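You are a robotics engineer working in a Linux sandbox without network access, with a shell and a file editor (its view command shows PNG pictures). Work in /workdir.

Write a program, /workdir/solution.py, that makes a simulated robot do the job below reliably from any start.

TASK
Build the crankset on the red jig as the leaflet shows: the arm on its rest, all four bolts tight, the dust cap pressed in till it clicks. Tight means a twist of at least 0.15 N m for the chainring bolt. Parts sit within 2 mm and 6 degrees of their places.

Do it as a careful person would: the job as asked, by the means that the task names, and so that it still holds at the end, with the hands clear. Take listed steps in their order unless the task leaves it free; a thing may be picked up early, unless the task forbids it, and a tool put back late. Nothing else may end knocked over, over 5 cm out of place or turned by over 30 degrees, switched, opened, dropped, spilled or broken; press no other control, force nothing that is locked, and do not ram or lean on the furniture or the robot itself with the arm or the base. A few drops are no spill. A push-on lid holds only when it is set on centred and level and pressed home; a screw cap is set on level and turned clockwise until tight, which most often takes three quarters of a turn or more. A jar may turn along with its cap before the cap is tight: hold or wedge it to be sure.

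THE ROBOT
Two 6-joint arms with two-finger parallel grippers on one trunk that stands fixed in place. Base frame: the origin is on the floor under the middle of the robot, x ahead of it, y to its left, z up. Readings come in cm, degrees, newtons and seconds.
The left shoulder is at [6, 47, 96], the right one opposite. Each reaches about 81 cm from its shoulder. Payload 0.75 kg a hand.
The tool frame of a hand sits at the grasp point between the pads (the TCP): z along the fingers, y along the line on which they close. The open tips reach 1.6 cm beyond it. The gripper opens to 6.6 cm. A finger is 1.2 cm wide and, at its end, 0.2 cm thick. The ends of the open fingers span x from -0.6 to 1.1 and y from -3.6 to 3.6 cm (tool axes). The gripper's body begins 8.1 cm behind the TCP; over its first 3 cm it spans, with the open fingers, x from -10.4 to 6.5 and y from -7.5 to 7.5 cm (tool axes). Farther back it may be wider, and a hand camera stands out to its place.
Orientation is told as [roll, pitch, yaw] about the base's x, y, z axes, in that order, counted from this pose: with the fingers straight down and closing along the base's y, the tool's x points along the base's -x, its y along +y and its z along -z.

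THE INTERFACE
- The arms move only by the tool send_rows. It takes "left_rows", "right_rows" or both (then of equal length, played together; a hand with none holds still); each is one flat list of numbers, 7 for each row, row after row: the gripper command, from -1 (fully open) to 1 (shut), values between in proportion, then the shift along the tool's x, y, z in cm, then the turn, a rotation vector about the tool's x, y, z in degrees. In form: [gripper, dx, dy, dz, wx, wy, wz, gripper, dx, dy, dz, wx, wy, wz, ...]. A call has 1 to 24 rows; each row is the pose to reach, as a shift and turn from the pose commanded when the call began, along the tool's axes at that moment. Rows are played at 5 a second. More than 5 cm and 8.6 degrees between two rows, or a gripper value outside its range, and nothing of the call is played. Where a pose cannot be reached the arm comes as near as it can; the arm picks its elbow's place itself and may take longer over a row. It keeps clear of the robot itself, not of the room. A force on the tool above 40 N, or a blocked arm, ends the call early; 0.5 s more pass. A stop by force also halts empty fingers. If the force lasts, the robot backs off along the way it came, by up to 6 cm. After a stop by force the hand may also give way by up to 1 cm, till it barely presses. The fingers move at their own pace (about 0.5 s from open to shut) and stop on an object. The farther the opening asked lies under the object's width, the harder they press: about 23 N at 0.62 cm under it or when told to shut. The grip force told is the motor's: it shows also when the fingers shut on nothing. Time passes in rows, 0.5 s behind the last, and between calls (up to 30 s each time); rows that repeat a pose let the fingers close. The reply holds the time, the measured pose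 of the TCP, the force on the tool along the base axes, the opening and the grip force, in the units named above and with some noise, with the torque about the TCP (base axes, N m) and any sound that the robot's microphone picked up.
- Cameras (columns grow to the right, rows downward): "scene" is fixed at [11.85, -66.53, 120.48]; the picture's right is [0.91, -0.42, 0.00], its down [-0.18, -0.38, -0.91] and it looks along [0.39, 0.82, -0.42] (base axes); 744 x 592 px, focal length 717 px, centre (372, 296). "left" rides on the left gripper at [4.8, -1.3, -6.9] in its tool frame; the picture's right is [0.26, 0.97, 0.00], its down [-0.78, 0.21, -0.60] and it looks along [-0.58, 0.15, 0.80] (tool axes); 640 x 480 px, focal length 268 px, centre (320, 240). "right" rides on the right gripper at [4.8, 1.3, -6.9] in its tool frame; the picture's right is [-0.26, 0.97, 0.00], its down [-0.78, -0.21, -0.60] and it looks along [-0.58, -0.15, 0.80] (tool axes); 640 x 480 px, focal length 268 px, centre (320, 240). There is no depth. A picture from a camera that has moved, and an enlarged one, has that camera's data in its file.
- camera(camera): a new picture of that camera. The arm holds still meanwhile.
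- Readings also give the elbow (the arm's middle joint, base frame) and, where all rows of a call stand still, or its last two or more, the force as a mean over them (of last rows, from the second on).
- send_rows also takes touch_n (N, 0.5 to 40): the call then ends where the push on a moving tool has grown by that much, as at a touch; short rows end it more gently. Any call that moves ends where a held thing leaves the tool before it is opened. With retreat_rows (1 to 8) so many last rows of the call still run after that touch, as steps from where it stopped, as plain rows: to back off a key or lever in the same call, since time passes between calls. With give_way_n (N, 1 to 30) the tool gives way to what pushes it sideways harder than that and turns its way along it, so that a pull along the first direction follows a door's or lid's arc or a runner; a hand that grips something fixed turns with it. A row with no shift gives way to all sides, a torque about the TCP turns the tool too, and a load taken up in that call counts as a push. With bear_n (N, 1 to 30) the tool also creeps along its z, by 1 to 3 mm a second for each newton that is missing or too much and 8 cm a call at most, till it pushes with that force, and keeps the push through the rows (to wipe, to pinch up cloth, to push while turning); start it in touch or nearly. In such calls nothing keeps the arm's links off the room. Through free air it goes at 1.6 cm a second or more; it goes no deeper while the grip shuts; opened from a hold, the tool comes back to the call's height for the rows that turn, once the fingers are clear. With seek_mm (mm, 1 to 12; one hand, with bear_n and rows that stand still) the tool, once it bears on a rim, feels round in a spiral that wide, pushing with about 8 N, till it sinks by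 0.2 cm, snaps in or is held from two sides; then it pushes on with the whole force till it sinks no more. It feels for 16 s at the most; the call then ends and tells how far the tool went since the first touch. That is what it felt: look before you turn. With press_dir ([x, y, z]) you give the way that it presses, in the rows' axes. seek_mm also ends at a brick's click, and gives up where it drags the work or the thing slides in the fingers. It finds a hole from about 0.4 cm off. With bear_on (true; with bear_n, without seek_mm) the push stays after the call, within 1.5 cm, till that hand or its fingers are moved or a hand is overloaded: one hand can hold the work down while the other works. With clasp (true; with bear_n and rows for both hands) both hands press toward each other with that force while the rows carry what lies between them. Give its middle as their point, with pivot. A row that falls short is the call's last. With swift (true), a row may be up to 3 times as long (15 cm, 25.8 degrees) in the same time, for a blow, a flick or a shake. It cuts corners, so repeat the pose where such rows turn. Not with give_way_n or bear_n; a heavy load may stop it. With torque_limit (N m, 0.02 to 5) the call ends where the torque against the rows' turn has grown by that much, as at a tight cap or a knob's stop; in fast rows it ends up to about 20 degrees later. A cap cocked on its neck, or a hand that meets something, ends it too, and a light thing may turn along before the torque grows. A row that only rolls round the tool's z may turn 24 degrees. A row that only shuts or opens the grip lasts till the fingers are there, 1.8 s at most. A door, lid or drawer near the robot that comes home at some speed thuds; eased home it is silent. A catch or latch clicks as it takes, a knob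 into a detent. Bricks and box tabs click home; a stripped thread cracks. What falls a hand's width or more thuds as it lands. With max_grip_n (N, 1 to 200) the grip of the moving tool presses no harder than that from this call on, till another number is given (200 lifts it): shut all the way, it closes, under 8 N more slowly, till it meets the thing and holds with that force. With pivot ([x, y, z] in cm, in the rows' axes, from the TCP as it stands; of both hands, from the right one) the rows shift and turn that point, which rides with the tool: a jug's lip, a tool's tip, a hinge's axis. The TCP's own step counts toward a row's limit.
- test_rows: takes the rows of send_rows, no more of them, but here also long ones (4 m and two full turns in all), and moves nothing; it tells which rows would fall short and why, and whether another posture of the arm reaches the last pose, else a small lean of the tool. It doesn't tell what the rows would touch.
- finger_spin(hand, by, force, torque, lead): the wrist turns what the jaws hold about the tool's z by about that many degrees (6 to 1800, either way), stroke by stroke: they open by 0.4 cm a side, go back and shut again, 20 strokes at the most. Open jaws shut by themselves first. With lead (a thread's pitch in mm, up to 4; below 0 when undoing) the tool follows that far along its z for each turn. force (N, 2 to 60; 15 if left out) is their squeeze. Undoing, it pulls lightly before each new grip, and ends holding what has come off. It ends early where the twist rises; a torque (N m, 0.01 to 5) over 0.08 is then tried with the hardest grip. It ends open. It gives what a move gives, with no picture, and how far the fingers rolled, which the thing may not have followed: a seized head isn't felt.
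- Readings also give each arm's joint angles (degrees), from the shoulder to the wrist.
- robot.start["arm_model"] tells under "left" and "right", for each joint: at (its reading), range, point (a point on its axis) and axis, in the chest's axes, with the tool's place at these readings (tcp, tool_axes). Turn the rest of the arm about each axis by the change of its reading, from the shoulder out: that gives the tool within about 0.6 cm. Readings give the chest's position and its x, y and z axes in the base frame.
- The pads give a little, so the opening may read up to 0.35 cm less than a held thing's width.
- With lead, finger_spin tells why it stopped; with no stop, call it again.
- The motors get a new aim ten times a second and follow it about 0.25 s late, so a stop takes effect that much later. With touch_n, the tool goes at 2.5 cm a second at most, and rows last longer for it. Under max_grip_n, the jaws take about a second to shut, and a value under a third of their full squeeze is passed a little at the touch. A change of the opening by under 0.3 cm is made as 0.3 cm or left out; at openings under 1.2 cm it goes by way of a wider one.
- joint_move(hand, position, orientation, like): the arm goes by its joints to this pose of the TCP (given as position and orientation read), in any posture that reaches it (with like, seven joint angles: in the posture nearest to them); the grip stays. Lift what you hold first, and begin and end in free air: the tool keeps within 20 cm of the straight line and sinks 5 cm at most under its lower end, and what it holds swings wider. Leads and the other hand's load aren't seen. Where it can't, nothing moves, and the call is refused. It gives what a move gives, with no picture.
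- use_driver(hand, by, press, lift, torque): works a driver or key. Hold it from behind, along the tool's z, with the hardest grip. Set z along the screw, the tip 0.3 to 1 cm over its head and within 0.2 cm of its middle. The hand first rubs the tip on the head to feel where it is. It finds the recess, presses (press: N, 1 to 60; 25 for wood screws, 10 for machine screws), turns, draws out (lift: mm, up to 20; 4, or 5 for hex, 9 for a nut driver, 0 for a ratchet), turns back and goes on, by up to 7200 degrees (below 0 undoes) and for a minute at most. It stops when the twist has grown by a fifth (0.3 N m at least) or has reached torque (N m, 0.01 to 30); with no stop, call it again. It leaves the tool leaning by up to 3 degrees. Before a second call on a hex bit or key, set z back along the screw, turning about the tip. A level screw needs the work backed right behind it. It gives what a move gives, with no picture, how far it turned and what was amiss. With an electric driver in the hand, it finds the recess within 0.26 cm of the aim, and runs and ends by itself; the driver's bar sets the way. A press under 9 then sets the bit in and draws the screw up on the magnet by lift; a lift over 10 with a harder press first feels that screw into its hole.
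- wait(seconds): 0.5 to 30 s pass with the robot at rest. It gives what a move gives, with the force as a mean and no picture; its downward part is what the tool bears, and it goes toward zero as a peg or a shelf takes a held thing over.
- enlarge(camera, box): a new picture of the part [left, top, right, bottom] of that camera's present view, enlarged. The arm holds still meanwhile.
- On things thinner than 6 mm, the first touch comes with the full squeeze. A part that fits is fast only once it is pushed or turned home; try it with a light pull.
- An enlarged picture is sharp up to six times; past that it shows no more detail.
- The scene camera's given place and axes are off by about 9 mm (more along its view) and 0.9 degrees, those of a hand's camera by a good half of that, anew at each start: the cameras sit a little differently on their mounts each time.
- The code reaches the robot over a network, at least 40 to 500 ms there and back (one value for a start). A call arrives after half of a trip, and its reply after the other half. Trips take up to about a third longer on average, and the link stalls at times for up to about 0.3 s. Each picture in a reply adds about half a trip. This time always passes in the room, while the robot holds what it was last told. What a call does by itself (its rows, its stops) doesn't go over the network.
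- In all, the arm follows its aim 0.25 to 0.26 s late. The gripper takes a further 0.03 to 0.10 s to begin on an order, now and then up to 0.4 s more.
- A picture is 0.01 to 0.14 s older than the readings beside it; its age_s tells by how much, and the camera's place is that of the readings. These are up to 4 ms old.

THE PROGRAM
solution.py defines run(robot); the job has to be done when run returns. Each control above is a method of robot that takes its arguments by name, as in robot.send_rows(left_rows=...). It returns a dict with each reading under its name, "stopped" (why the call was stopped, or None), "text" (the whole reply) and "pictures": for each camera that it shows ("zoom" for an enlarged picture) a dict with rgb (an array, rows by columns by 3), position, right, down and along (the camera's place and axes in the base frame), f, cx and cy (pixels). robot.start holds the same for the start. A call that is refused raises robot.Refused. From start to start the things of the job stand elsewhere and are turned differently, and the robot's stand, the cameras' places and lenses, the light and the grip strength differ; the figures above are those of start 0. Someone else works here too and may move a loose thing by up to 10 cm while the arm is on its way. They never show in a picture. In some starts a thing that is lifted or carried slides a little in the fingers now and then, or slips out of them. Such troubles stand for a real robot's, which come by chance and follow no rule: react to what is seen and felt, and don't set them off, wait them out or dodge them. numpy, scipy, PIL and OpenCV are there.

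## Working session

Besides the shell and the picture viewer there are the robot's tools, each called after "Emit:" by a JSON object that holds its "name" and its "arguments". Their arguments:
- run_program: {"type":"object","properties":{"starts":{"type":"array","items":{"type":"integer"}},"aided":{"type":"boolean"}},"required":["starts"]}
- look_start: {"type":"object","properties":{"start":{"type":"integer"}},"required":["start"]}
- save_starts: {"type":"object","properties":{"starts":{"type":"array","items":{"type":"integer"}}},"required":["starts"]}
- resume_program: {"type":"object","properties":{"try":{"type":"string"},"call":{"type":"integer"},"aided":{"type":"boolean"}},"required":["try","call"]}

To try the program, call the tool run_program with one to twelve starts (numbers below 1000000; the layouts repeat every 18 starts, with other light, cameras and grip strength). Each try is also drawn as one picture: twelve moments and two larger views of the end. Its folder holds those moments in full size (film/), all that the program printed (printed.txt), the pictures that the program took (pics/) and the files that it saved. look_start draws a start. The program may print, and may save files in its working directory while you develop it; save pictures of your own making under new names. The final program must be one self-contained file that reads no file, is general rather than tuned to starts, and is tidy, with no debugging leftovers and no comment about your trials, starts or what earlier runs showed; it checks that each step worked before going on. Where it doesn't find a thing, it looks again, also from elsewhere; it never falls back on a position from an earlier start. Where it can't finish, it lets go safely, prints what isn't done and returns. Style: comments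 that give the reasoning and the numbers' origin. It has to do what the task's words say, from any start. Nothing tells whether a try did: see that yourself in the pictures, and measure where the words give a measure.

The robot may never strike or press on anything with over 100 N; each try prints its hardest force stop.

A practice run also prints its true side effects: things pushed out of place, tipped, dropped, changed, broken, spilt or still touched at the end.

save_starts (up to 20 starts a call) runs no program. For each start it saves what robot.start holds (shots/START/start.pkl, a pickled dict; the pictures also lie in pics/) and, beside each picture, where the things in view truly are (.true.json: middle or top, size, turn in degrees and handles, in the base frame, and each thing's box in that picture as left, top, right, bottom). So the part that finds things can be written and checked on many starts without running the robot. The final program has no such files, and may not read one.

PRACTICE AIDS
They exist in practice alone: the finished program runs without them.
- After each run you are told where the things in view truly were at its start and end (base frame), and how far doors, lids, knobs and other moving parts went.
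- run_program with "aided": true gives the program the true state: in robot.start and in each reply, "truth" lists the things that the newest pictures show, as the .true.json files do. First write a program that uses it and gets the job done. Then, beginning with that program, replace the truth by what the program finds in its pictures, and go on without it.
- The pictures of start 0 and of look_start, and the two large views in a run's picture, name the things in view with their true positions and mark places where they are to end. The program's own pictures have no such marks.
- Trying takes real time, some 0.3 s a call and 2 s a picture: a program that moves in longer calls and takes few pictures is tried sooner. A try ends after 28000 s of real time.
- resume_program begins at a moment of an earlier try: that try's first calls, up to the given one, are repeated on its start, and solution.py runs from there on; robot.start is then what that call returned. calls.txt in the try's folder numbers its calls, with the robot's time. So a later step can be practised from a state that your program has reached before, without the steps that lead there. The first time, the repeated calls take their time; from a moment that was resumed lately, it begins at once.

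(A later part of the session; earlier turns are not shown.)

```bash
cd /workdir; cat src/i_handle.py src/j_key.py
```

```text
# ---------------------------------------------------------------------------------------------
# Handling parts: choosing a grasp, taking a part, and setting it down.
# ---------------------------------------------------------------------------------------------

GAP = 1.2  # the fingers open this much wider than the part
PADS = shift(0.32, 0, 1.2)  # where the pads bear, in the tool frame
DETOUR = 2.5  # what setting a part down on the way costs, next to the grasps' awkwardness


def transfers(kind, here, there):
    """The cost of each grasp from here to there, for each turn that leaves the part the same."""
    steps = range(0, len(HEADINGS), kind.period // HEADING_STEP)
    return here[..., None, :, :] + np.stack([np.roll(there, -k, -2) for k in steps], -3)


def cheapest(kind, here, there):
    return transfers(kind, here, there).min((-3, -2, -1))


class Handler(Finder):
    def grasp_costs(self, arm, part, poses, gap=GAP):
        """What each of a part's grasps costs, with the part at this pose or at each of these."""
        kind = part.kind
        tools = poses[..., None, None, :, :] @ kind.grasps[kind.taken]
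        cost = arm.strain(tools) + (LEANS / 30) ** 2
        ok = np.isfinite(cost)
        if ok.any():
            room, balls = self.room(part), hand_balls(kind.width + gap)
            ends = balls[:, 2] > 0
            body = clearance(room, balls[~ends], tools[ok])
            clear = np.minimum(body, clearance(room, balls[ends], tools[ok]) + 0.1) > 0
            cost[ok] += np.where(clear, 2 * (1 - body).clip(0) ** 2, np.inf)
        table = np.full(poses.shape[:-2] + kind.grasps.shape[:2], np.inf)
        table[..., kind.taken, :] = cost
        return table

    def plan(self, arm, part, goal):
        """The best grasp for a transfer, and the goal turned as that grasp needs it."""
        kind = part.kind
        total = transfers(kind, *(self.grasp_costs(arm, part, pose) for pose in (part.pose, goal)))
        k, i, j = np.unravel_index(np.argmin(total), total.shape)
        if not np.isfinite(total[k, i, j]):
            raise Mishap(f"the {kind.name} cannot be reached")
        dbg("  plan", arm.side, total[k, i, j], "lean", LEANS[j])  # DEV
        return kind.grasps[i, j], goal @ turn(2, k * kind.period)

    def spots(self, part, arms):
        """Poses on bare table that suit these arms, and what their want of room costs."""
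        kind = part.kind
        bare = cv2.morphologyEx(self.bare, cv2.MORPH_CLOSE, np.ones((5, 5), np.uint8))
        rim = cv2.distanceTransform(np.pad(bare, 1), cv2.DIST_L2, 5)[1:-1, 1:-1]
        places = TABLE_GRID[::2, ::2][rim[::2, ::2] > 2.5]
        far = np.max([np.abs(norm((places - arm.base)[:, :2], axis=1) - 45) for arm in arms], 0)
        places, far = places[far < 27], far[far < 27]
        yaws = np.arange(0, 360, 15) if kind.period == 360 else [0]
        poses = np.array([flat(*p, yaw) @ shift(-kind.middle[0]) for p in places for yaw in yaws])
        if not len(poses):
            raise Unreachable("no bare place on the table has been seen")
        outline = underside(kind.blocks) + (0, 0, 0.5, 0)
        cells = (outline[:, :2] @ poses[:, :2, :2].transpose(0, 2, 1) + poses[:, None, :2, 3]
                 - TABLE_GRID[0, 0, :2])
        free = np.minimum(clearance(self.room(part)[1:], outline, poses),
                          sample(rim, cells, cv2.BORDER_CONSTANT).min(1) - 0.5)
        cost = np.where(free > 0.7, 0.3 * (3.5 - free).clip(0) ** 2, np.inf)
        best = np.argsort(np.repeat(far, len(yaws)) + 2 * cost)[:1400 // kind.taken.sum()]
        return poses[best], cost[best]

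    def bring_in_reach(self, part, goal):
        """Only the left arm reaches the jig.  Where it cannot well take the part there in one
        grasp, either arm first moves the part to a better place on the table."""
        kind, left = part.kind, self.left
        there = self.grasp_costs(left, part, goal)
        direct = cheapest(kind, self.grasp_costs(left, part, part.pose), there)
        if direct < there.min() + DETOUR + 1:
            return
        spots, cost = self.spots(part, self.arms)
        onward = cost + cheapest(kind, self.grasp_costs(left, part, spots), there) + DETOUR
        totals = np.array([onward + cheapest(kind, self.grasp_costs(arm, part, part.pose),
                                             self.grasp_costs(arm, part, spots)) for arm in self.arms])
        k, i = np.unravel_index(np.argmin(totals), totals.shape)
        dbg("  direct", direct, "relay", totals[k, i], self.arms[k].side, spots[i][:3, 3], yaw_of(spots[i]))  # DEV
        if totals[k, i] < direct:
            self.move(self.arms[k], part, spots[i])
        elif not np.isfinite(direct):
            raise Unreachable(f"the {kind.name} cannot be brought to its place")

    def stand_up(self, part):
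        """A lying part is taken leaning to one side and put down leaning to the other.  Where the
        hand cannot lean that way, it first lays the part down in a better direction."""
        kind, options = part.kind, []
        for arm in self.arms:
            spots, cost = self.spots(part, [arm])
            here, laid = (self.grasp_costs(arm, part, poses) for poses in (part.pose, spots))
            stood = spots[:, None] @ kind.stood
            there = (self.grasp_costs(arm, part, stood) + cost[:, None, None, None]
                     + 3 * np.linspace(0, 1, len(kind.stood))[:, None, None] ** 2)
            direct = cheapest(kind, here, there)
            i, j = np.unravel_index(np.argmin(direct), direct.shape)
            options.append((direct[i, j], arm, stood[i, j], spots[i]))
            turned = cheapest(kind, here, laid) + cheapest(kind, laid, there.min((0, 1))) + cost
            options.append((turned.min() + DETOUR, arm, spots[np.argmin(turned)], None))
        cost, arm, goal, standing = min(options, key=lambda option: option[0])
        dbg("  stand up", [round(o[0], 1) for o in options], goal[:3, 3])  # DEV
        if not np.isfinite(cost):
            raise Unreachable(f"the lying {kind.name} cannot be stood up")
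        self.move(arm, part, goal)
        if standing is not None:
            part.kind, part.pose = kind.upright, standing

    def move(self, arm, part, goal):
        self.set_down(arm, self.pick(arm, part, goal))

    def look_at_load(self, arm, view):
        """Fit the part in the fingers; it may have slid along the pads and swung between them."""
        kind, pads = arm.load.kind, inv(arm.held) @ PADS
        spin, best = 0.01 if kind.round else 1.0, None
        for slide, swing in ((0.1, 2), (0.4, 9)):
            rock = 7 if kind is SPACER else 0.3 + 0.3 * swing  # a spacer is held along two lines
            found = find(view, about(kind.shape, pads), view.tool @ PADS,
                         (slide, 0.03 + 0.2 * slide, slide, rock, swing, spin), count=400 + 100 * swing)
            dbg("  load", found.share, to_steps(inv(view.tool @ PADS) @ found.pose))  # DEV
            if best is None or found.share > best.share + 0.08:
                best = found
            if best.share > 0.65:
                break
        arm.held = inv(view.tool) @ best.pose @ inv(pads)
        show("load", view, (kind.shape, view.tool @ arm.held))  # DEV

    def holds(self, arm, kind):
        """The pads give a little, and a bolt's head has flats."""
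        return -0.45 < arm.width - kind.width < 0.25

    def pick(self, arm, part, goal):
        """Take a part so that it can be set at `goal`; gives the goal as the grasp needs it turned."""
        kind = part.kind
        self.use(arm)
        grasp, _ = self.plan(arm, part, goal)
        arm.travel(self.room(), raised(part.pose @ grasp, 3.5), opening=kind.width + GAP)
        found = self.sight(arm, part, 1.2)
        if found.share < GOOD_SHARE:
            part.lost = True
            raise Mishap(f"the {kind.name} is not where it was")
        part.pose = raised(found.pose, part.pose[2, 3] - found.pose[2, 3])
        grasp, goal = self.plan(arm, part, goal)
        target = found.pose @ grasp
        arm.go(raised(target, 3.0), raised(target, 1.5), target, pace=2.5)
        miss = arm.settle(target, (0.2, kind.depth_tolerance))
        arm.grip(0)
        dbg("  gripped", miss, "width", arm.width, arm.reply[arm.side + "_grip_force"])  # DEV
        if not self.holds(arm, kind):
            raise Mishap(f"the {kind.name} is not in the fingers")
        held = inv(arm.tool) @ found.pose
        arm.load, arm.held = part, shift(0, (inv(grasp) - held)[1, 3], 0) @ held
        arm.go(raised(target, 1.0), raised(target, 2.2), pace=1.2, free=False)
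        return goal

    def let_go(self, arm):
        """Open the fingers and rise clear."""
        part, start = arm.load, arm.tool
        part.pose, arm.load = start @ arm.held, None
        arm.grip(part.kind.width + GAP)
        arm.go(raised(start, 1.2), raised(start, 3.0), pace=1.5, free=False)

    def view_of_load(self, arm, *more):
        """A picture of the part in the fingers and of these points, as large as they allow."""
        kind = arm.load.kind
        if not self.holds(arm, kind):
            raise Mishap(f"the {kind.name} has slipped from the fingers")
        if not kind.small:
            return arm.look()
        middle = apply(arm.tool @ arm.held, kind.middle)
        return arm.zoom(np.vstack([ball(middle, kind.size + 0.3), *more]))

    def set_down(self, arm, goal):
        """Put the part in the fingers on the table."""
        part = arm.load
        arm.travel(self.room(), raised(goal @ inv(arm.held), 1.5 + arm.table_rise))
        self.look_at_load(arm, self.view_of_load(arm))
        tapper = Tapper(arm, raised(goal @ inv(arm.held), arm.table_rise), arm.held[:3, 3])
        for _ in range(4):
            depth = tapper.land()[2]
            dbg("  down", depth, arm.table_rise, arm.reply[arm.side + "_contact_force"])  # DEV
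            if depth < 0.2:
                break
            tapper.aim_at(raised(tapper.target, -depth))  # it has met nothing yet
        if part.kind.small and part.kind is part.kind.upright:
            arm.table_rise = np.clip((arm.tool @ arm.held - goal)[2, 3], -0.5, 0.6)
        self.let_go(arm)
        part.pose = flat(*part.pose[:2, 3], goal[2, 3], yaw_of(part.pose))

    def insert(self, arm, goal, entry, landmark, place, aside=(0, 0, 0)):
        """Bring the part in the fingers into a close fit that begins `entry` over its seat `goal`.

        The part and a landmark (a shape at `place`) are measured in one picture, taken with the
        part a little `aside` where it would hide the landmark.  Gives the Tapper that got it in.
        """
        kind, seat = arm.load.kind, goal
        for attempt, short in enumerate((0.04, 0.08, 0.0, 0.04, 0.12, -0.04)):
            hover = shift(*aside) @ raised(seat, entry + 1.0) @ inv(arm.held)
            if attempt:
                arm.go(raised(arm.tool, 1.0), hover, pace=1.0, free=False)
            else:
                arm.travel(self.room(), raised(hover, 1.5), hover)
            view = self.view_of_load(arm, ball(raised(seat, entry)[:3, 3], kind.size + 0.4))
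            self.look_at_load(arm, view)
            found = find(view, landmark, place, (0.08, 0.08, 0.05, 0.1, 0.1, 0.3))
            show("mark", view, (kind.shape, view.tool @ arm.held), (landmark, found.pose))  # DEV
            dbg("  mark", found.share, to_steps(inv(place) @ found.pose), "tilt", tilt_of(view.tool @ arm.held))  # DEV
            seat = flat(*found.pose[:3, 3], yaw_of(found.pose)) @ inv(place) @ goal
            # Under load the hand creeps outward, so the aim is a little short, and it is varied.
            mouth = shift(*polar(-short, arm.q[0], entry)) @ seat
            if kind.round:
                mouth = flat(*mouth[:3, 3], yaw_of(arm.tool @ arm.held))
            if any(aside) or tilt_of(arm.tool @ arm.held) > 1:
                arm.go(raised(mouth, 0.8) @ inv(arm.held), pace=1.0)
            tapper = Tapper(arm, mouth @ inv(arm.held), arm.held[:3, 3])
            for _ in range(5):
                depth = tapper.tap(0.3, 0.4)[2]
                if depth > 0.15:
                    return tapper
                if depth < -0.12:  # it has not come down yet
                    tapper.deepen(-depth)
        raise Mishap(f"the {kind.name} does not go in")


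# ---------------------------------------------------------------------------------------------
# The hex key.  Only the right arm reaches its holder and only the left one the jig, so it is
# handed over: the right hand takes the handle's end from the side, the left its middle from above.
# ---------------------------------------------------------------------------------------------

RIGHT_ON_KEY = grasp_at(np.array([-2.3, 0, 10.45]), 0, 82)
LEFT_ON_KEY = shift(0, 0, 11.6) @ tool_axes(0, 0)
MEETING = flat(41, 12, TABLE + 11, 50)  # easy for both arms, and the tip clears the crankset
LEVEL_HAND = reach_to(np.array([48.0, -50.0, TABLE + 30]), -4, 85)  # room to turn the wrist up


class Mechanic(Handler):
    def level_right_hand(self):
        if self.right.bend > 0:
            self.park(self.right)
            self.right.bend = -1
            self.right.anchor(LEVEL_HAND)

    def take_key(self):
        arm, stand = self.right, self.board @ KEY_STAND
        self.park(self.left)
        self.level_right_hand()
        target = stand @ RIGHT_ON_KEY
        arm.go(raised(target, 8), raised(target, 3.5), opening=KEY.width + 1.6)
        arm.go(raised(target, 2), raised(target, 1), target, pace=1.5)
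        arm.grip(0)
        dbg("  key gripped", arm.miss(target, TIP), arm.width)  # DEV
        if not self.holds(arm, KEY):
            raise Mishap("the hex key is not in the fingers")
        arm.load, arm.held = Part(KEY, stand), inv(arm.tool) @ stand
        self.key_grasp = arm.tool
        arm.go(raised(arm.tool, 2), raised(arm.tool, 6), pace=1.2, free=False)

    def pass_key(self, giver, taker, grasp, approach):
        """The taker comes along its fingers; the giver lets go only when the taker holds."""
        target = giver.tool @ giver.held @ grasp
        taker.go(*(target @ shift(z=-back) for back in approach), opening=KEY.width + 1.8)
        taker.go(target @ shift(z=-2), target, pace=1.5)
        if taker.bend > 0:
            taker.settle(target, (0.15, 0.15))
        taker.grip(0)
        if not self.holds(taker, KEY):
            raise Mishap("the hex key was not handed over")
        held = inv(taker.tool) @ giver.tool @ giver.held
        taker.load, giver.load = giver.load, None
        taker.held = shift(held[0, 3] - inv(grasp)[0, 3], 0, held[2, 3] - inv(grasp)[2, 3]) @ inv(grasp)
        giver.grip(KEY.width + 1.8)
        giver.go(giver.tool @ shift(z=-2), giver.tool @ shift(z=-6), pace=2, free=False)

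    def key_to_left(self):
        right = self.right
        right.go(raised(self.key_grasp, 10), MEETING @ inv(right.held))
        self.pass_key(right, self.left, LEFT_ON_KEY, (8, 4))

    def measure_key(self):
        """The handle hides the tip from the left camera.  The right one watches the shaft while
        the left wrist rolls: its sway tells where it sits in the hand."""
        left, right = self.arms
        right.go(MEETING @ RIGHT_ON_KEY @ shift(z=-6), opening=6.6)
        left.go(raised(MEETING @ LEFT_ON_KEY, 5))
        way, rows, sways = -np.sign(left.q[5]), [], []
        for i in range(4):
            if i:
                left.roll(80 * way)
            guess = left.tool @ left.held
            view = right.zoom(apply(guess, np.vstack([ball((0, 0, z), 1.2) for z in (0, 7)])))
            found = find(view, shaft_shape, guess, (0.3, 0.3, 0.15, 0.7, 0.7, 0.01))
            show("shaft", view, (shaft_shape, found.pose))  # DEV
            across = np.cross(found.pose[:3, 3] - view.camera[:3, 3], UP)
            across /= norm(across)
            ends = np.array([(0, 0, 0), (0, 0, 8)])
            dbg("  shaft", found.share, (apply(found.pose, ends) - apply(guess, ends)) @ across, (found.pose - guess)[2, 3], left.q)  # DEV
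            if found.share > 0.3:
                rows.append([*(across @ guess[:3, :2]), 1])
                sways.append((apply(found.pose, ends) - apply(guess, ends)) @ across)
        if len(rows) < 3:
            raise Mishap("the hex key's shaft is not to be seen")
        (tip, top) = np.linalg.lstsq(np.array(rows), np.array(sways), rcond=None)[0][:2].T
        slant = np.degrees((top - tip) / 8)
        dbg("  key", tip, slant, np.linalg.lstsq(np.array(rows), np.array(sways), rcond=None)[1] ** 0.5)  # DEV
        left.held = left.held @ from_steps([*tip, 0, -slant[1], slant[0], 0])
        right.go(MEETING @ RIGHT_ON_KEY @ shift(z=-12), raised(self.key_grasp, 10))

    def key_to_right(self):
        left, right = self.arms
        left.go(raised(left.tool, 4), MEETING @ inv(left.held))
        self.pass_key(left, right, RIGHT_ON_KEY, (9, 4))
        self.park(left)

    def return_key(self):
        arm, stand = self.right, self.board @ KEY_STAND
        home = stand @ inv(arm.held)
        arm.go(raised(home, 10), raised(home, HOLDER_DEPTH + 1))
        for _ in range(8):
            arm.go(raised(home, HOLDER_DEPTH + 0.5), raised(home, HOLDER_DEPTH - 0.8), pace=0.4, free=False)
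            miss = arm.miss(raised(home, HOLDER_DEPTH - 0.8), arm.held[:3, 3])
            dbg("  key tap", miss)  # DEV
            if miss[2] > -0.4:
                break
        else:
            raise Mishap("the hex key does not go into its holder")
        arm.go(raised(home, 0.3), pace=1.0, free=False)
        arm.load = None
        arm.grip(KEY.width + 1.8)
        arm.go(raised(arm.tool, 3), raised(arm.tool, 10), free=False)
```

```bash
cd /workdir; cat src/k_job.py src/z_run.py
```

```text
# ---------------------------------------------------------------------------------------------
# The job, in the leaflet's order.
# ---------------------------------------------------------------------------------------------

TRIES = 7
TIGHT = 0.15  # N m, as the task asks
THREAD_PITCH = 0.125
BOLT_SEAT = CRANK_SEAT + SPIDER_THICKNESS - SHANK_LENGTH
THREAD_START = 0.3  # a bolt drops this far into its nut before the thread takes it
CAP_SEAT = CRANK_SEAT + HUB_TOP - PLUG_LENGTH

# Where loose parts may lie, and from where to look for them, in the crank board's frame.
LOOSE_ZONE = np.array([(-11, -2, 0, 36, 17.5, 0, 0, 0)])
STATIONS = ([("right", x, y) for x, y in ((-10, -10), (10, -10), (-26, -9), (13, 4), (-22, 7))]
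            + [("left", x, y) for x, y in ((-26, -10), (-38, -6), (-24, 7))])


class Job(Mechanic):
    def __init__(self, robot):
        super().__init__(robot)
        self.jig = self.board = None
        self.doubts = []

    def steps(self):
        def four(text, step):
            return [(f"{text} {i + 1}", step, i) for i in range(4)]

        return ([("finding the jig and the crank board", self.get_bearings),
                 ("finding the sleeve nuts and the dust cap", self.survey)]
                + four("sleeve nut", self.fit_nut)
                + [("finding the chainrings", self.find_rings),
                   ("small chainring", self.fit_plate, SMALL_RING, POST_TOP)]
                + four("spacer", self.fit_spacer)
                + [("large chainring", self.fit_plate, LARGE_RING, LARGE_RING_SEAT),
                   ("crank", self.fit_plate, CRANK, CRANK_SEAT)]
                + four("bolt", self.fit_bolt)
                + [("taking the hex key", self.take_key), ("handing the hex key over", self.key_to_left),
                   ("measuring the hex key", self.measure_key)]
                + four("tightening bolt", self.tighten)
                + [("handing the hex key back", self.key_to_right), ("putting the hex key away", self.return_key)]
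                + [("dust cap", self.fit_cap), ("pressing the dust cap in", self.press_cap)])

    def of_kind(self, kind):
        return [part for part in self.parts if part.kind.upright is kind]

    def hole(self, i, level):
        """The i-th post, farthest first, at a height over the table; x points outward."""
        angle = sorted(HOLE_ANGLES, key=lambda a: -norm(apply(self.jig, polar(5.2, a)) - self.left.base))[i]
        return self.jig @ turn(2, angle) @ shift(5.2, 0, level)

    def get_bearings(self):
        for arm in self.arms:
            arm.anchor()
        if self.jig is None:
            self.jig = self.learn_arm(self.left, redness, jig_shape, PLATE, PLATE_TOP, JIG_BLOCKS,
                                      JIG_SIGHTS)
        self.board = self.learn_arm(self.right, woodness, board_shape, BOARD, BOARD_TOP,
                                    BOARD_BLOCKS, BOARD_SIGHTS)
        self.parts = [Part(kind, self.board @ place) for kind, places in
                      ((SPACER, SPACER_PEGS), (BOLT, BOLT_CUPS), (CRANK, [CRANK_STAND]))
                      for place in places]

    def survey(self):
        def missing():
            return [kind for kind, count in ((NUT, 4), (CAP, 1)) if len(self.of_kind(kind)) < count]

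        zone = placed(self.board, LOOSE_ZONE)[0]
        views = [(station, swing) for swing in (0, 45, -45) for station in STATIONS]
        for i, ((side, x, y), swing) in enumerate(views):
            if i >= 3 and not missing():  # the first three also show where the table is bare
                self.parts.sort(key=lambda part: norm(part.pose[:3, 3] - self.left.base))
                return
            try:
                view = self.look_from(getattr(self, side), apply(self.board, (x, y, 0)), 17, swing)
            except Unreachable:
                continue
            show("over", view)  # DEV
            self.map_table(view)
            for part in self.small_parts(view, missing(), zone) if missing() else ():
                if part.kind.upright in missing():
                    self.parts.append(part)
                if not missing():
                    break
        if missing():
            raise Unreachable(f"a {missing()[0].name} is nowhere to be seen")

    def find_rings(self):
        """Their board lies beyond the jig's left end, the small ring first."""
        small = Part(SMALL_RING, self.jig @ shift(-20, -3, RING_STAND))
        self.search(small, 11)
        large = Part(LARGE_RING, shift(*polar(-RING_SPACING, yaw_of(self.jig))) @ small.pose)
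        self.search(large, 9)
        x, y, _ = small.pose[:3, 3] - large.pose[:3, 3]
        middle = (small.pose[:2, 3] + large.pose[:2, 3]) / 2
        self.furnish(flat(*middle, TABLE, np.degrees(np.arctan2(y, x))), RING_BOARD_BLOCKS)
        self.parts += [small, large]

    def fit_part(self, part, goal, entry, landmark, place, aside=(0, 0, 0)):
        """Fetch a part, put it in its place, and look that it is there."""
        arm = self.left
        if part.lost:
            self.search(part)
        for _ in range(3):
            if part.kind is not part.kind.upright:
                self.stand_up(part)
        if part.kind is not part.kind.upright:
            raise Mishap(f"the {part.kind.name} still lies on its side")
        self.bring_in_reach(part, goal)
        goal = self.pick(arm, part, goal)
        tapper = self.insert(arm, goal, entry, landmark, place, aside)
        if entry > 0.35:
            depth = tapper.play([tapper.level(d, 1) for d in np.linspace(0.5, entry + 0.1, 3)])[2]
            dbg("  seat", depth, entry)  # DEV
        arm.relax()
        self.let_go(arm)
        part.pose = goal
        found = self.sight(arm, part, 0.4)
        if found.share < 0.3:  # its neighbours hide some of it
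            part.lost = True
            raise Mishap(f"the {part.kind.name} has not stayed in its place")
        if found.share > GOOD_SHARE and norm(found.pose[:3, 3] - goal[:3, 3]) > 0.3 + 0.3 * (part.kind is CAP):
            part.pose = found.pose
            raise Mishap(f"the {part.kind.name} is not seated")

    def fit_nut(self, i):
        post = flat(*self.hole(i, POST_TOP)[:3, 3], yaw_of(self.jig))
        self.fit_part(self.of_kind(NUT)[i], post @ flat(0, 0, -FLANGE, 30), FLANGE, post_shape, post)

    def fit_spacer(self, i):
        self.fit_part(self.of_kind(SPACER)[i], self.hole(i, SPACER_SEAT), NUT_TOP - SPACER_SEAT,
                      lambda eye: barrel_shape(eye, SPACER_SEAT - NUT_SEAT), self.hole(i, NUT_SEAT))

    def fit_plate(self, kind, level):
        """A ring or the crank goes over all four nuts; the crank would hide them from the camera."""
        self.fit_part(self.of_kind(kind)[0], raised(self.jig, level), NUT_TOP - level,
                      stack_shape(level), self.jig, (-2.2 * (kind is CRANK), 0, 0))

    def fit_bolt(self, i):
        self.fit_part(self.of_kind(BOLT)[i], self.hole(i, NUT_TOP - THREAD_START), THREAD_START,
                      lobe_shape, self.hole(i, NUT_SEAT))

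    def fit_cap(self):
        self.left.heard_click = False
        self.fit_part(self.of_kind(CAP)[0], raised(self.jig, CAP_SEAT + 0.3), 0.3, hub_shape,
                      raised(self.jig, CRANK_SEAT))

    def tighten(self, i):
        pass

    def press_cap(self):
        """Shut fingers press on the cap's middle, harder each time, till it clicks."""
        arm, part = self.left, self.of_kind(CAP)[0]
        grasp, _ = self.plan(arm, part, part.pose)
        arm.travel(self.room(), raised(part.pose @ grasp, 3.5), opening=CAP.width + GAP)
        found = self.sight(arm, part, 0.5)
        target = raised(found.pose @ grasp, CAP_HEIGHT - 0.68 + 0.1)
        arm.go(raised(target, 1.5), opening=0.0)
        for force in (8, 14, 20, 26):
            if arm.heard_click:
                break
            arm.go(raised(target, 0.6), target, pace=1.0, free=False)
            arm.settle(target, (0.15, 0.2))
            arm.bear_down(force)
            dbg("  pressed", force, arm.miss(target, TIP), arm.reply["text"][-150:] if arm.heard_click else "")  # DEV
        arm.go(raised(target, 3.0), free=False)
        arm.grip(CAP.width + GAP)
        self.sight(arm, part, 0.5)  # DEV
        if not arm.heard_click:
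            raise Mishap("the dust cap has not clicked")

    def recover(self):
        """After a mishap: get the hands clear, and put down whatever they still hold."""
        for arm in self.arms:
            part = arm.load
            if part and not self.holds(arm, part.kind):
                x, y, _ = place_of(arm.tool @ arm.held)
                part.pose, part.lost, arm.load = flat(x, y, part.pose[2, 3]), True, None
            if not arm.load:
                arm.grip(min(6.6, max(arm.opening, arm.width + 0.8, 2.0)))
            if arm.tool[2, 3] < TABLE + 20:
                arm.go(raised(arm.tool, 3.0), pace=1.5, free=False)
            arm.anchor()
            if arm.load and part.kind.small:
                spots, cost = self.spots(part, [arm])
                goals = spots[:, None] @ np.array([turn(2, a) for a in range(0, 360, 30)])
                cost = cost[:, None] + arm.strain(goals @ inv(arm.held))
                self.set_down(arm, goals[np.unravel_index(np.argmin(cost), cost.shape)])
            elif arm.load:
                self.set_down(arm, part.pose)

    def persist(self, step, *arguments):
        for attempt in range(TRIES):
            try:
                if attempt:
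                    self.recover()
                return step(*arguments)
            except Mishap as mishap:
                if isinstance(mishap, Unreachable) or attempt == TRIES - 1:
                    raise
                print(f"Trying again: {mishap}.")
                dbg("MISHAP", mishap)  # DEV

    def withdraw(self):
        """Empty hands, away from the work."""
        for action in (self.recover, lambda: self.park(self.left), lambda: self.park(self.right)):
            try:
                self.persist(action)
            except Mishap as mishap:
                print(f"While withdrawing: {mishap}.")


def run(robot):
    job = Job(robot)
    steps = job.steps()
    try:
        while steps:
            job.persist(*steps[0][1:])
            steps.pop(0)
    except Mishap as mishap:
        print(f"Giving up: {mishap}.")
    job.withdraw()
    undone = job.doubts + [step[0] for step in steps]
    print("Not done: " + "; ".join(undone) + "." if undone else "The crankset is built.")
```

```bash
cd /workdir; cat dev/main.py dev/log.py dev/e18.py dev/mk.sh; sed -n '/def longest_stroke/,/def press_cap/p' bak/src_021/j_job.py
```

```text
import traceback
KINDS=[f for k in(NUT,SPACER,BOLT,CAP,SMALL_RING,LARGE_RING,CRANK,KEY) for f in k.forms]
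class Pk(pickle.Pickler):
    def persistent_id(s,o):
        if isinstance(o,Kind): return ('k',KINDS.index(o))
        if isinstance(o,Log): return ('r',0)
        if isinstance(o,dict) and 'left_position' in o: return ('y',0)
        for c in (Job,Arm,Part):
            if o is c: return ('c',c.__name__)
class Un(pickle.Unpickler):
    def persistent_load(s,p): return KINDS[p[1]] if p[0]=='k' else ROBOT if p[0]=='r' else ROBOT.start if p[0]=='y' else globals()[p[1]]
def run(robot):
    robot=Log(robot); first=0
    try:
        job=Job(robot)
        if RESUME: job,first=Un(open(RESUME,'rb')).load()
        steps=job.steps(); i=first
        try:
            for i in ORDER(job,steps,first):
                Pk(open('ck%02d_%d.pkl'%(i,robot.n),'wb')).dump((job,i)); dbg('==',i,steps[i][0]); job.persist(*steps[i][1:]); robot.save()
            print('DONE',job.doubts)
        except Mishap as e: print('GIVE UP at',steps[i][0],e); dbg('GIVE UP',e)
        job.withdraw(); dbg('END')
    except Exception: print(traceback.format_exc()[-900:])
    finally: robot.save()
def ORDER(job,steps,first): return range(first,len(steps))
RESUME=None
import pickle, time
np.set_printoptions(precision=2,suppress=True,linewidth=170)
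def light(r):
    r=dict(r); r['pictures']={c:{**p,'rgb':cv2.imencode('.jpg',np.ascontiguousarray(p['rgb']),[cv2.IMWRITE_JPEG_QUALITY,97,cv2.IMWRITE_JPEG_SAMPLING_FACTOR,0x111111])[1]} for c,p in r.get('pictures',{}).items()}; return r
class Log:
    def __init__(s,robot):
        s.r=robot; s.f=open('log.pk','wb'); pickle.dump(('start',{},light(robot.start)),s.f); s.start=robot.start; s.Refused=robot.Refused; s.last=robot.start; s.notes=[]; s.truth=robot.start.get('truth'); s.n=0
        global ROBOT; ROBOT=s
    def __getattr__(s,n):
        f=getattr(s.r,n)
        def g(**k):
            r=f(**k); pickle.dump((n,k,light(r)),s.f); s.f.flush(); s.n+=1
            if 'left_position' in r: s.last=r
            if r.get('truth'): s.truth=r['truth']
            return r
        return g
    def things(s,name): return [t for t in s.truth or () if t['name']==name]
    def nearest(s,name,p): return min(s.things(name),key=lambda t:norm(np.array(t['centre'])-p),default=None)
    def save(s):
        pickle.dump(s.notes,open('notes.pkl','wb'))
_D=open('dbg.txt','w')
def dbg(*a): print('[%d %.0f]'%(ROBOT.n,ROBOT.last['time']),*[round(float(x),3) if isinstance(x,(float,np.floating)) else x for x in a],file=_D,flush=True)
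def canvas(v,gamma=.7):
    return (255*(np.ascontiguousarray(v.rgb[...,::-1])/255.)**gamma).astype('u1')
def show(name,v,*items):
    im=canvas(v)
    for (shape,pose),col in zip(items,((0,255,255),(255,255,0),(255,0,255),(0,255,0),(0,0,255))*3):
        e=v.edges_of(shape,pose)
        for a in v.pixels(apply(pose,e[:,:3])): cv2.circle(im,(int(a[0]*16),int(a[1]*16)),18,col,-1,cv2.LINE_AA,4)
    cv2.imwrite('v%04d_%s.jpg'%(ROBOT.n,name),im)
    ROBOT.notes.append(('show',name,ROBOT.n,v.arm.side,v.arm.offsets,v.arm.mount,v.arm.gains,[p for s,p in items],v.arm.base))
RESUME='/workdir/runs/024_start29/ck20_423.pkl'
def find_shaft(view, guess):
    side = np.cross(guess[:3, 3] - view.camera[:3, 3], guess[:3, 2])
    side /= norm(side)
    light = np.minimum(view.image.max(2), 0.55)
    up = np.linspace(0.5, 7, 40)
    def shade(steps, aside):
        across = steps[:, :1] + (steps[:, 1:2] - steps[:, :1]) * up / 7 + aside
        return sample(light, view.pixels(guess[:3, 3] + across[..., None] * side + up[:, None] * guess[:3, 2])).mean(1)
    def score(steps, stage):
        return sum(shade(steps, way * (0.325 + band)) - shade(steps, way * (0.325 - band))
                    for way in (1, -1) for band in np.linspace(0.02, 0.14, 4)) / 8
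    best = climb(score, (0.6, 0.6), 300, 7)
    return best, side, score(best[None], 1)[0]
def measure(H):
    left,right=H.arms
    right.go(raised(MEETING @ RIGHT_ON_KEY @ shift(z=-8),-1), opening=6.6)
    left.go(raised(MEETING @ LEFT_ON_KEY, 6.5)); rows=[];sw=[]
    for a in (-100,-10,80,170):
        left.roll(a-left.q[5]); guess=left.tool@left.held
        view = right.zoom(apply(guess, np.vstack([ball((0, 0, z), 1.5) for z in (0, 7)])))
        b,side,c=find_shaft(view,guess); show('shaft',view,(shaft_shape,shift(*(side*b[0]))@guess)); dbg('shaft',b,c,left.q); rows.append([*(side@guess[:3,:2]),1]); sw.append(b)
    x,res=np.linalg.lstsq(np.array(rows),np.array(sw),rcond=None)[:2]; dbg('key',x.T.ravel(),res**.5)
    tip,top=x[:2].T; slant=np.degrees((top-tip)/7)
    left.held = left.held @ from_steps([*tip, 0, -slant[1], slant[0], 0])
    right.go(MEETING @ RIGHT_ON_KEY @ shift(z=-12), raised(H.key_grasp, 10))
SC=None
def scene(name,p):
    global SC
    if SC is None: SC=ROBOT.camera(camera='scene')['pictures']['scene']
    c=apply(inv(camera_pose(SC)),p); u=np.array([SC['cx'],SC['cy']])+SC['f']*c[:2]/c[2]
    r=ROBOT.enlarge(camera='scene',box=[int(x) for x in(u[0]-62,u[1]-55,u[0]+62,u[1]+44)])
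    cv2.imwrite('s%04d_%s.jpg'%(ROBOT.n,name),np.ascontiguousarray(r['pictures']['zoom']['rgb'][...,::-1]))
    out=[]
    for n in('chainring bolt','t-handle hex key'):
        t=min([t for t in r.get('truth') or () if t['name']==n],key=lambda t:norm(np.array(t['centre'])-p),default=None)
        if t: out.append((t['centre'],t['yaw'],t['tilt']))
    dbg('    TRUTH',name,out)
J=[1,3,4]
class Wr:
    def __init__(s,arm,head):
        s.arm=arm; s.P=np.array(head); s.t=arm.held[:3,3].copy(); s.q0=arm.q.copy(); s.R=turn(2,arm.bearing(head))[:3,:3]; s.trim=np.zeros(3)
        s.S=np.array([(apply(arm.true_pose(s.q0+.01*np.eye(6)[j]),s.t)-apply(arm.tool,s.t))/.01 for j in J]).T
    def c(s,off,roll,way):
        q=s.q0.copy(); q[5]=roll
        q[J]+=np.linalg.solve(s.S,s.P+s.R@(np.array(off)+s.trim)-apply(s.arm.true_pose(q),s.t))
        return forward(s.arm.shoulder,s.arm.slack(q)+way*PLAY[1]*np.eye(6)[1])
    def at(s): return s.R.T@(apply(s.arm.tool,s.t)-s.P)
    def play(s,name,rows,**o):
        stop=''
        try: s.arm.send([s.c(*r) for r in rows],**o)
        except Mishap as e: stop=str(e)[20:90]
        a=s.arm; dbg('  ',name,(10*s.at()).round(1),'roll %.1f lag %.2f'%(a.q[5],rows[-1][1]-a.q[5]),'F',s.R.T@a.reply['left_contact_force'],'Tz',a.reply['left_ft_torque'][2],'w',a.width,stop,a.reply.get('heard') or '')
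        return stop
A,B=-160,147
def bolt(H,i,lean,last=False):
    L=H.left; part=min(H.of_kind(BOLT),key=lambda p:norm(p.pose[:3,3]-H.hole(i,5)[:3,3])); head=apply(part.pose,(0,0,BOLT_LENGTH))
    def hand(off,roll):
        T=shift(*(head+turn(2,L.bearing(head))[:3,:3]@off))@tool_axes(L.bearing(head),lean)@shift(0,0,-11.6); q=L.joints_for(T); q[5]=roll; T2=L.true_pose(q)
        return shift(*(T[:3,3]+11.6*T[:3,2]-apply(T2,L.held[:3,3])))@T2
    T=hand(np.array([-1.,0,1.6]),-90); T=shift(*(T[:3,1]*2.6))@T
    L.go(raised(L.tool,max(0,T[2,3]+1.5-L.tool[2,3])),raised(T,1.5),T); L.lens=L.lens
    v=L.zoom(ball(head,1.2)); f=find(v,head_shape,part.pose,(.15,.15,.05,.1,.1,.01)); show('head',v,(head_shape,f.pose)); dbg('head',i,f.share,f.pose[:3,3]-part.pose[:3,3],norm(wrist_of(hand(np.zeros(3),0))-L.base))
    head=apply(f.pose,(0,0,BOLT_LENGTH))
    L.go(hand(np.array([.3,0,1.4]),A),hand(np.array([.3,0,.8]),A),pace=2.5)
    W=Wr(L,head); W.play('hover',[((.3,0,.8),A,-1),((.3,0,.6),A,1)]); W.trim[:2]+=(.3,0)-W.at()[:2]
    top=0; floor=None; inside=[]
    for stroke in range(9):
        for n,side in enumerate((0,0,.12,-.12,.24,-.24,0,.12,-.12)):
            for k in range(3):
                W.play('land',[((.3,side,top+.5),A,-1),((.3,side,top+.25),A,1),((.3,side,top),A,1),((.3,side,top-.25),A,1),((.3,side,top-.25),A,1),((.3,side,top-.1),A,0)])
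                z=W.at()[2]
                if floor is not None or z>top-.12: break
                top=z
            if floor is None: top=z if n==0 else max(top,z)
            W.trim[1]+=.5*(side-W.at()[1])
            if stroke==0 and n==0: scene('landed',head)
            W.play('sweep',[((x,side,top-.1),A,0) for x in(.1,-.1,-.3,-.3)])
            W.play('press',[((-.2,side,top-.3),A,1),((-.1,side,top-.6),A,1),((-.1,side,top-.6),A,1),((0,side,top-.5),A,0)]); roll=A
            if W.at()[2]>top-.25:
                W.play('wiggle',[((-.15,side,top-.6),A+a,1) for a in(10,20,30,40,50,60,60)]+[((0,side,top-.5),A+60,0)],swift=True); roll=A+60
            if W.at()[2]<top-.25: break
            scene('miss',head)
            W.play('up',[((0,side,top+.2),roll,-1),((.3,side,top+.6),roll,-1),((.3,side,top+.6),A,-1)],swift=True)
        else: dbg('FAILED'); return
        dbg(' STROKE',stroke,'try',n,'roll',roll); z=W.at()[2]; inside=inside[-3:]+[L.tool]; here=W.at()
        if stroke==0: scene('in',head)
        stop=''
        for a,b in((roll,-5),(-5,B)):
            rs=np.linspace(a,b,int((b-a)/(24 if stroke<6 else 8))+2)[1:]
            stop=W.play('turn',[((*here[:2],z-.2-.125*(r-roll)/360),r,.5) for r in rs],swift=True,torque_limit=.15); inside.append(L.tool)
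            if stop: break
        if stop or stroke in(0,1): scene('turned',head)
        if stop:
            L.aim=forward(L.shoulder,L.slack(L.q)); r=L.q[5]; here=W.at()
            for k in range(8):
                W.play('tight',[((*here[:2],here[2]-.2),r+2*k+2,0)]*3)
                if k in(3,7) : scene('tight',head)
                if abs(L.reply['left_ft_torque'][2])>.42: break
            scene('tight',head)
            W.play('unwind',[((*here[:2],here[2]),r-4,0)]*2); scene('unwound',head)
            if last:
                L.grip(2.3); scene('loose',head); ROBOT.wait(seconds=2); scene('loose',head+7*UP); L.grip(0); W.play('regrip',[((*here[:2],here[2]),r-4,0)]*2)
            W.play('out',[((*here[:2],here[2]+d),r-4,-1) for d in(.2,.5,1.2)]); scene('out',head); L.anchor(raised(L.tool,1)); return
        # tip and head from the poses with the key inside
        M=np.vstack([np.c_[T[:2,:2],-np.eye(2)] for T in inside]); y=np.concatenate([-T[:2,3]-T[:2,2]*W.t[2] for T in inside]); x,res=np.linalg.lstsq(M,y,rcond=None)[:2]
        dbg('  solve dt',10*(x[:2]-W.t[:2]),'dP',10*W.R[:2,:2].T@(x[2:]-W.P[:2]),'res',10*res**.5,'t',x[:2]); W.t[:2]=x[:2]; W.P[:2]=x[2:]; L.held[:3,3]=W.t
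        floor=W.at()[2]; top=floor+.38; here=W.at()
        W.play('lift',[((*here[:2],floor+d),B,-1) for d in(.2,.5,.9)])
        W.play('back',[((.3,0,floor+.9),r,-1) for r in np.linspace(B,A,14)[1:]],swift=True); W.trim[:2]+=.4*((.3,0)-W.at()[:2])
        if norm(L.q[[0,2]]-W.q0[[0,2]])>.15: W.q0[[0,2]]=L.q[[0,2]]
def run(robot):
    robot=Log(robot)
    try:
        H,first=Un(open(RESUME,'rb')).load(); measure(H)
        for i,lean in((3,4),(2,3),(1,5),(0,4)): dbg('=== BOLT',i,lean); bolt(H,i,lean,i==0); robot.save()
    except Mishap as e: dbg('MISHAP',e)
    except Exception: print(traceback.format_exc()[-900:])
    finally: robot.save()
#!/bin/bash
cd /workdir; cat src/[a-y]_*.py dev/log.py "$@" > solution.py; python3 -m py_compile solution.py
    def longest_stroke(self, part, poses):
        """The lean, and the headings from which and to which the fingers can turn a bolt."""
        cost, best = self.grasp_costs(self.left, part, poses, gap=1.0).max(0), (np.inf,)
        for span in range(30, 190, HEADING_STEP):
            worst = np.max([np.roll(cost, -k, 0) for k in range(span // HEADING_STEP + 1)], 0)
            i, j = np.unravel_index(np.argmin(worst), worst.shape)
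            best = min(best, (worst[i, j] + 500 / span, LEANS[j], HEADINGS[i] + span, HEADINGS[i]))
        if not np.isfinite(best[0]):
            raise Unreachable("the fingers have no room to turn a bolt")
        return best[1:]

    def tighten(self, i):
        """Run a bolt down with the fingers till they slip on it, then prove the twist."""
        arm, part, seat = self.left, self.of_kind(BOLT)[i], self.hole(i, BOLT_SEAT)
        part.pose = raised(seat, part.pose[2, 3] - seat[2, 3])
        lean, first, last = self.longest_stroke(part, np.array([part.pose, seat]))
        span, opening = first - last, BOLT.width + 1.0
        dbg("  strokes", lean, span)  # DEV

        def hand(heading, height):
            # The fingers' ends go to the head's very foot, since they creep up as they turn.
            return raised(seat, height) @ grasp_at((SHANK_LENGTH - 0.05) * UP, heading, lean)

        def head():
            """The bolt's pose, seen from above."""
            arm.travel(self.room(), raised(hand(first - span / 2, part.pose[2, 3] - seat[2, 3]), 3.2),
                       opening=opening)
            view = arm.zoom(ball(apply(part.pose, 1.3 * UP), 1.7))
            found = max((find(view, head_shape, raised(seat, z), (0.08, 0.08, 0.15, 0.1, 0.1, 0.01))
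                         for z in (0, 0.4, 0.8)), key=lambda f: f.share)
            show("head", view, (head_shape, found.pose))  # DEV
            dbg("  head", found.share, to_steps(inv(seat) @ found.pose))  # DEV
            return found.pose

        def strokes(heights, **options):
            rows, forth = [], np.linspace(first, last, span // 24 + 2)
            for height in heights:
                rows += ([(h, height, 0.0) for h in (first, *forth[1:], last)]
                         + [(h, height, opening) for h in (last, *forth[-2::-1], first)])
            aims, _ = arm.commands([hand(h, height) for h, height, _ in rows])
            arm.send(aims, [row[2] for row in rows], swift=True, **options)

        found = head()
        height = np.clip(found[2, 3] - seat[2, 3], 0, part.pose[2, 3] - seat[2, 3])
        seat = flat(*found[:2, 3], seat[2, 3], yaw_of(seat))
        arm.go(raised(hand(first, height), 2.5), hand(first, height), pace=2.5)
        # The bolt follows nearly all of a stroke; two more turns are to spare.
        step = THREAD_PITCH * span / 360
        strokes(np.arange(height, -2 * THREAD_PITCH, -step).clip(0))
        part.pose, proved = seat, False
        try:
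            strokes([0] * (2 + 120 // span), torque_limit=TIGHT)
        except Mishap as stop:
            dbg("  stop", stop, arm.reply["left_ft_torque"], arm.reply["left_grip_force"])  # DEV
            proved = "torque" in str(stop)
        arm.grip(opening)
        arm.go(raised(arm.tool, 3), free=False)
        arm.anchor()
        found = head()
        if found[2, 3] - seat[2, 3] > 0.25:
            part.pose = found
            raise Mishap("a bolt has not gone all the way down")
        if not proved:
            self.doubts.append(f"bolt {i + 1} is down, but its twist could not be proved")

    def press_cap(self):
```

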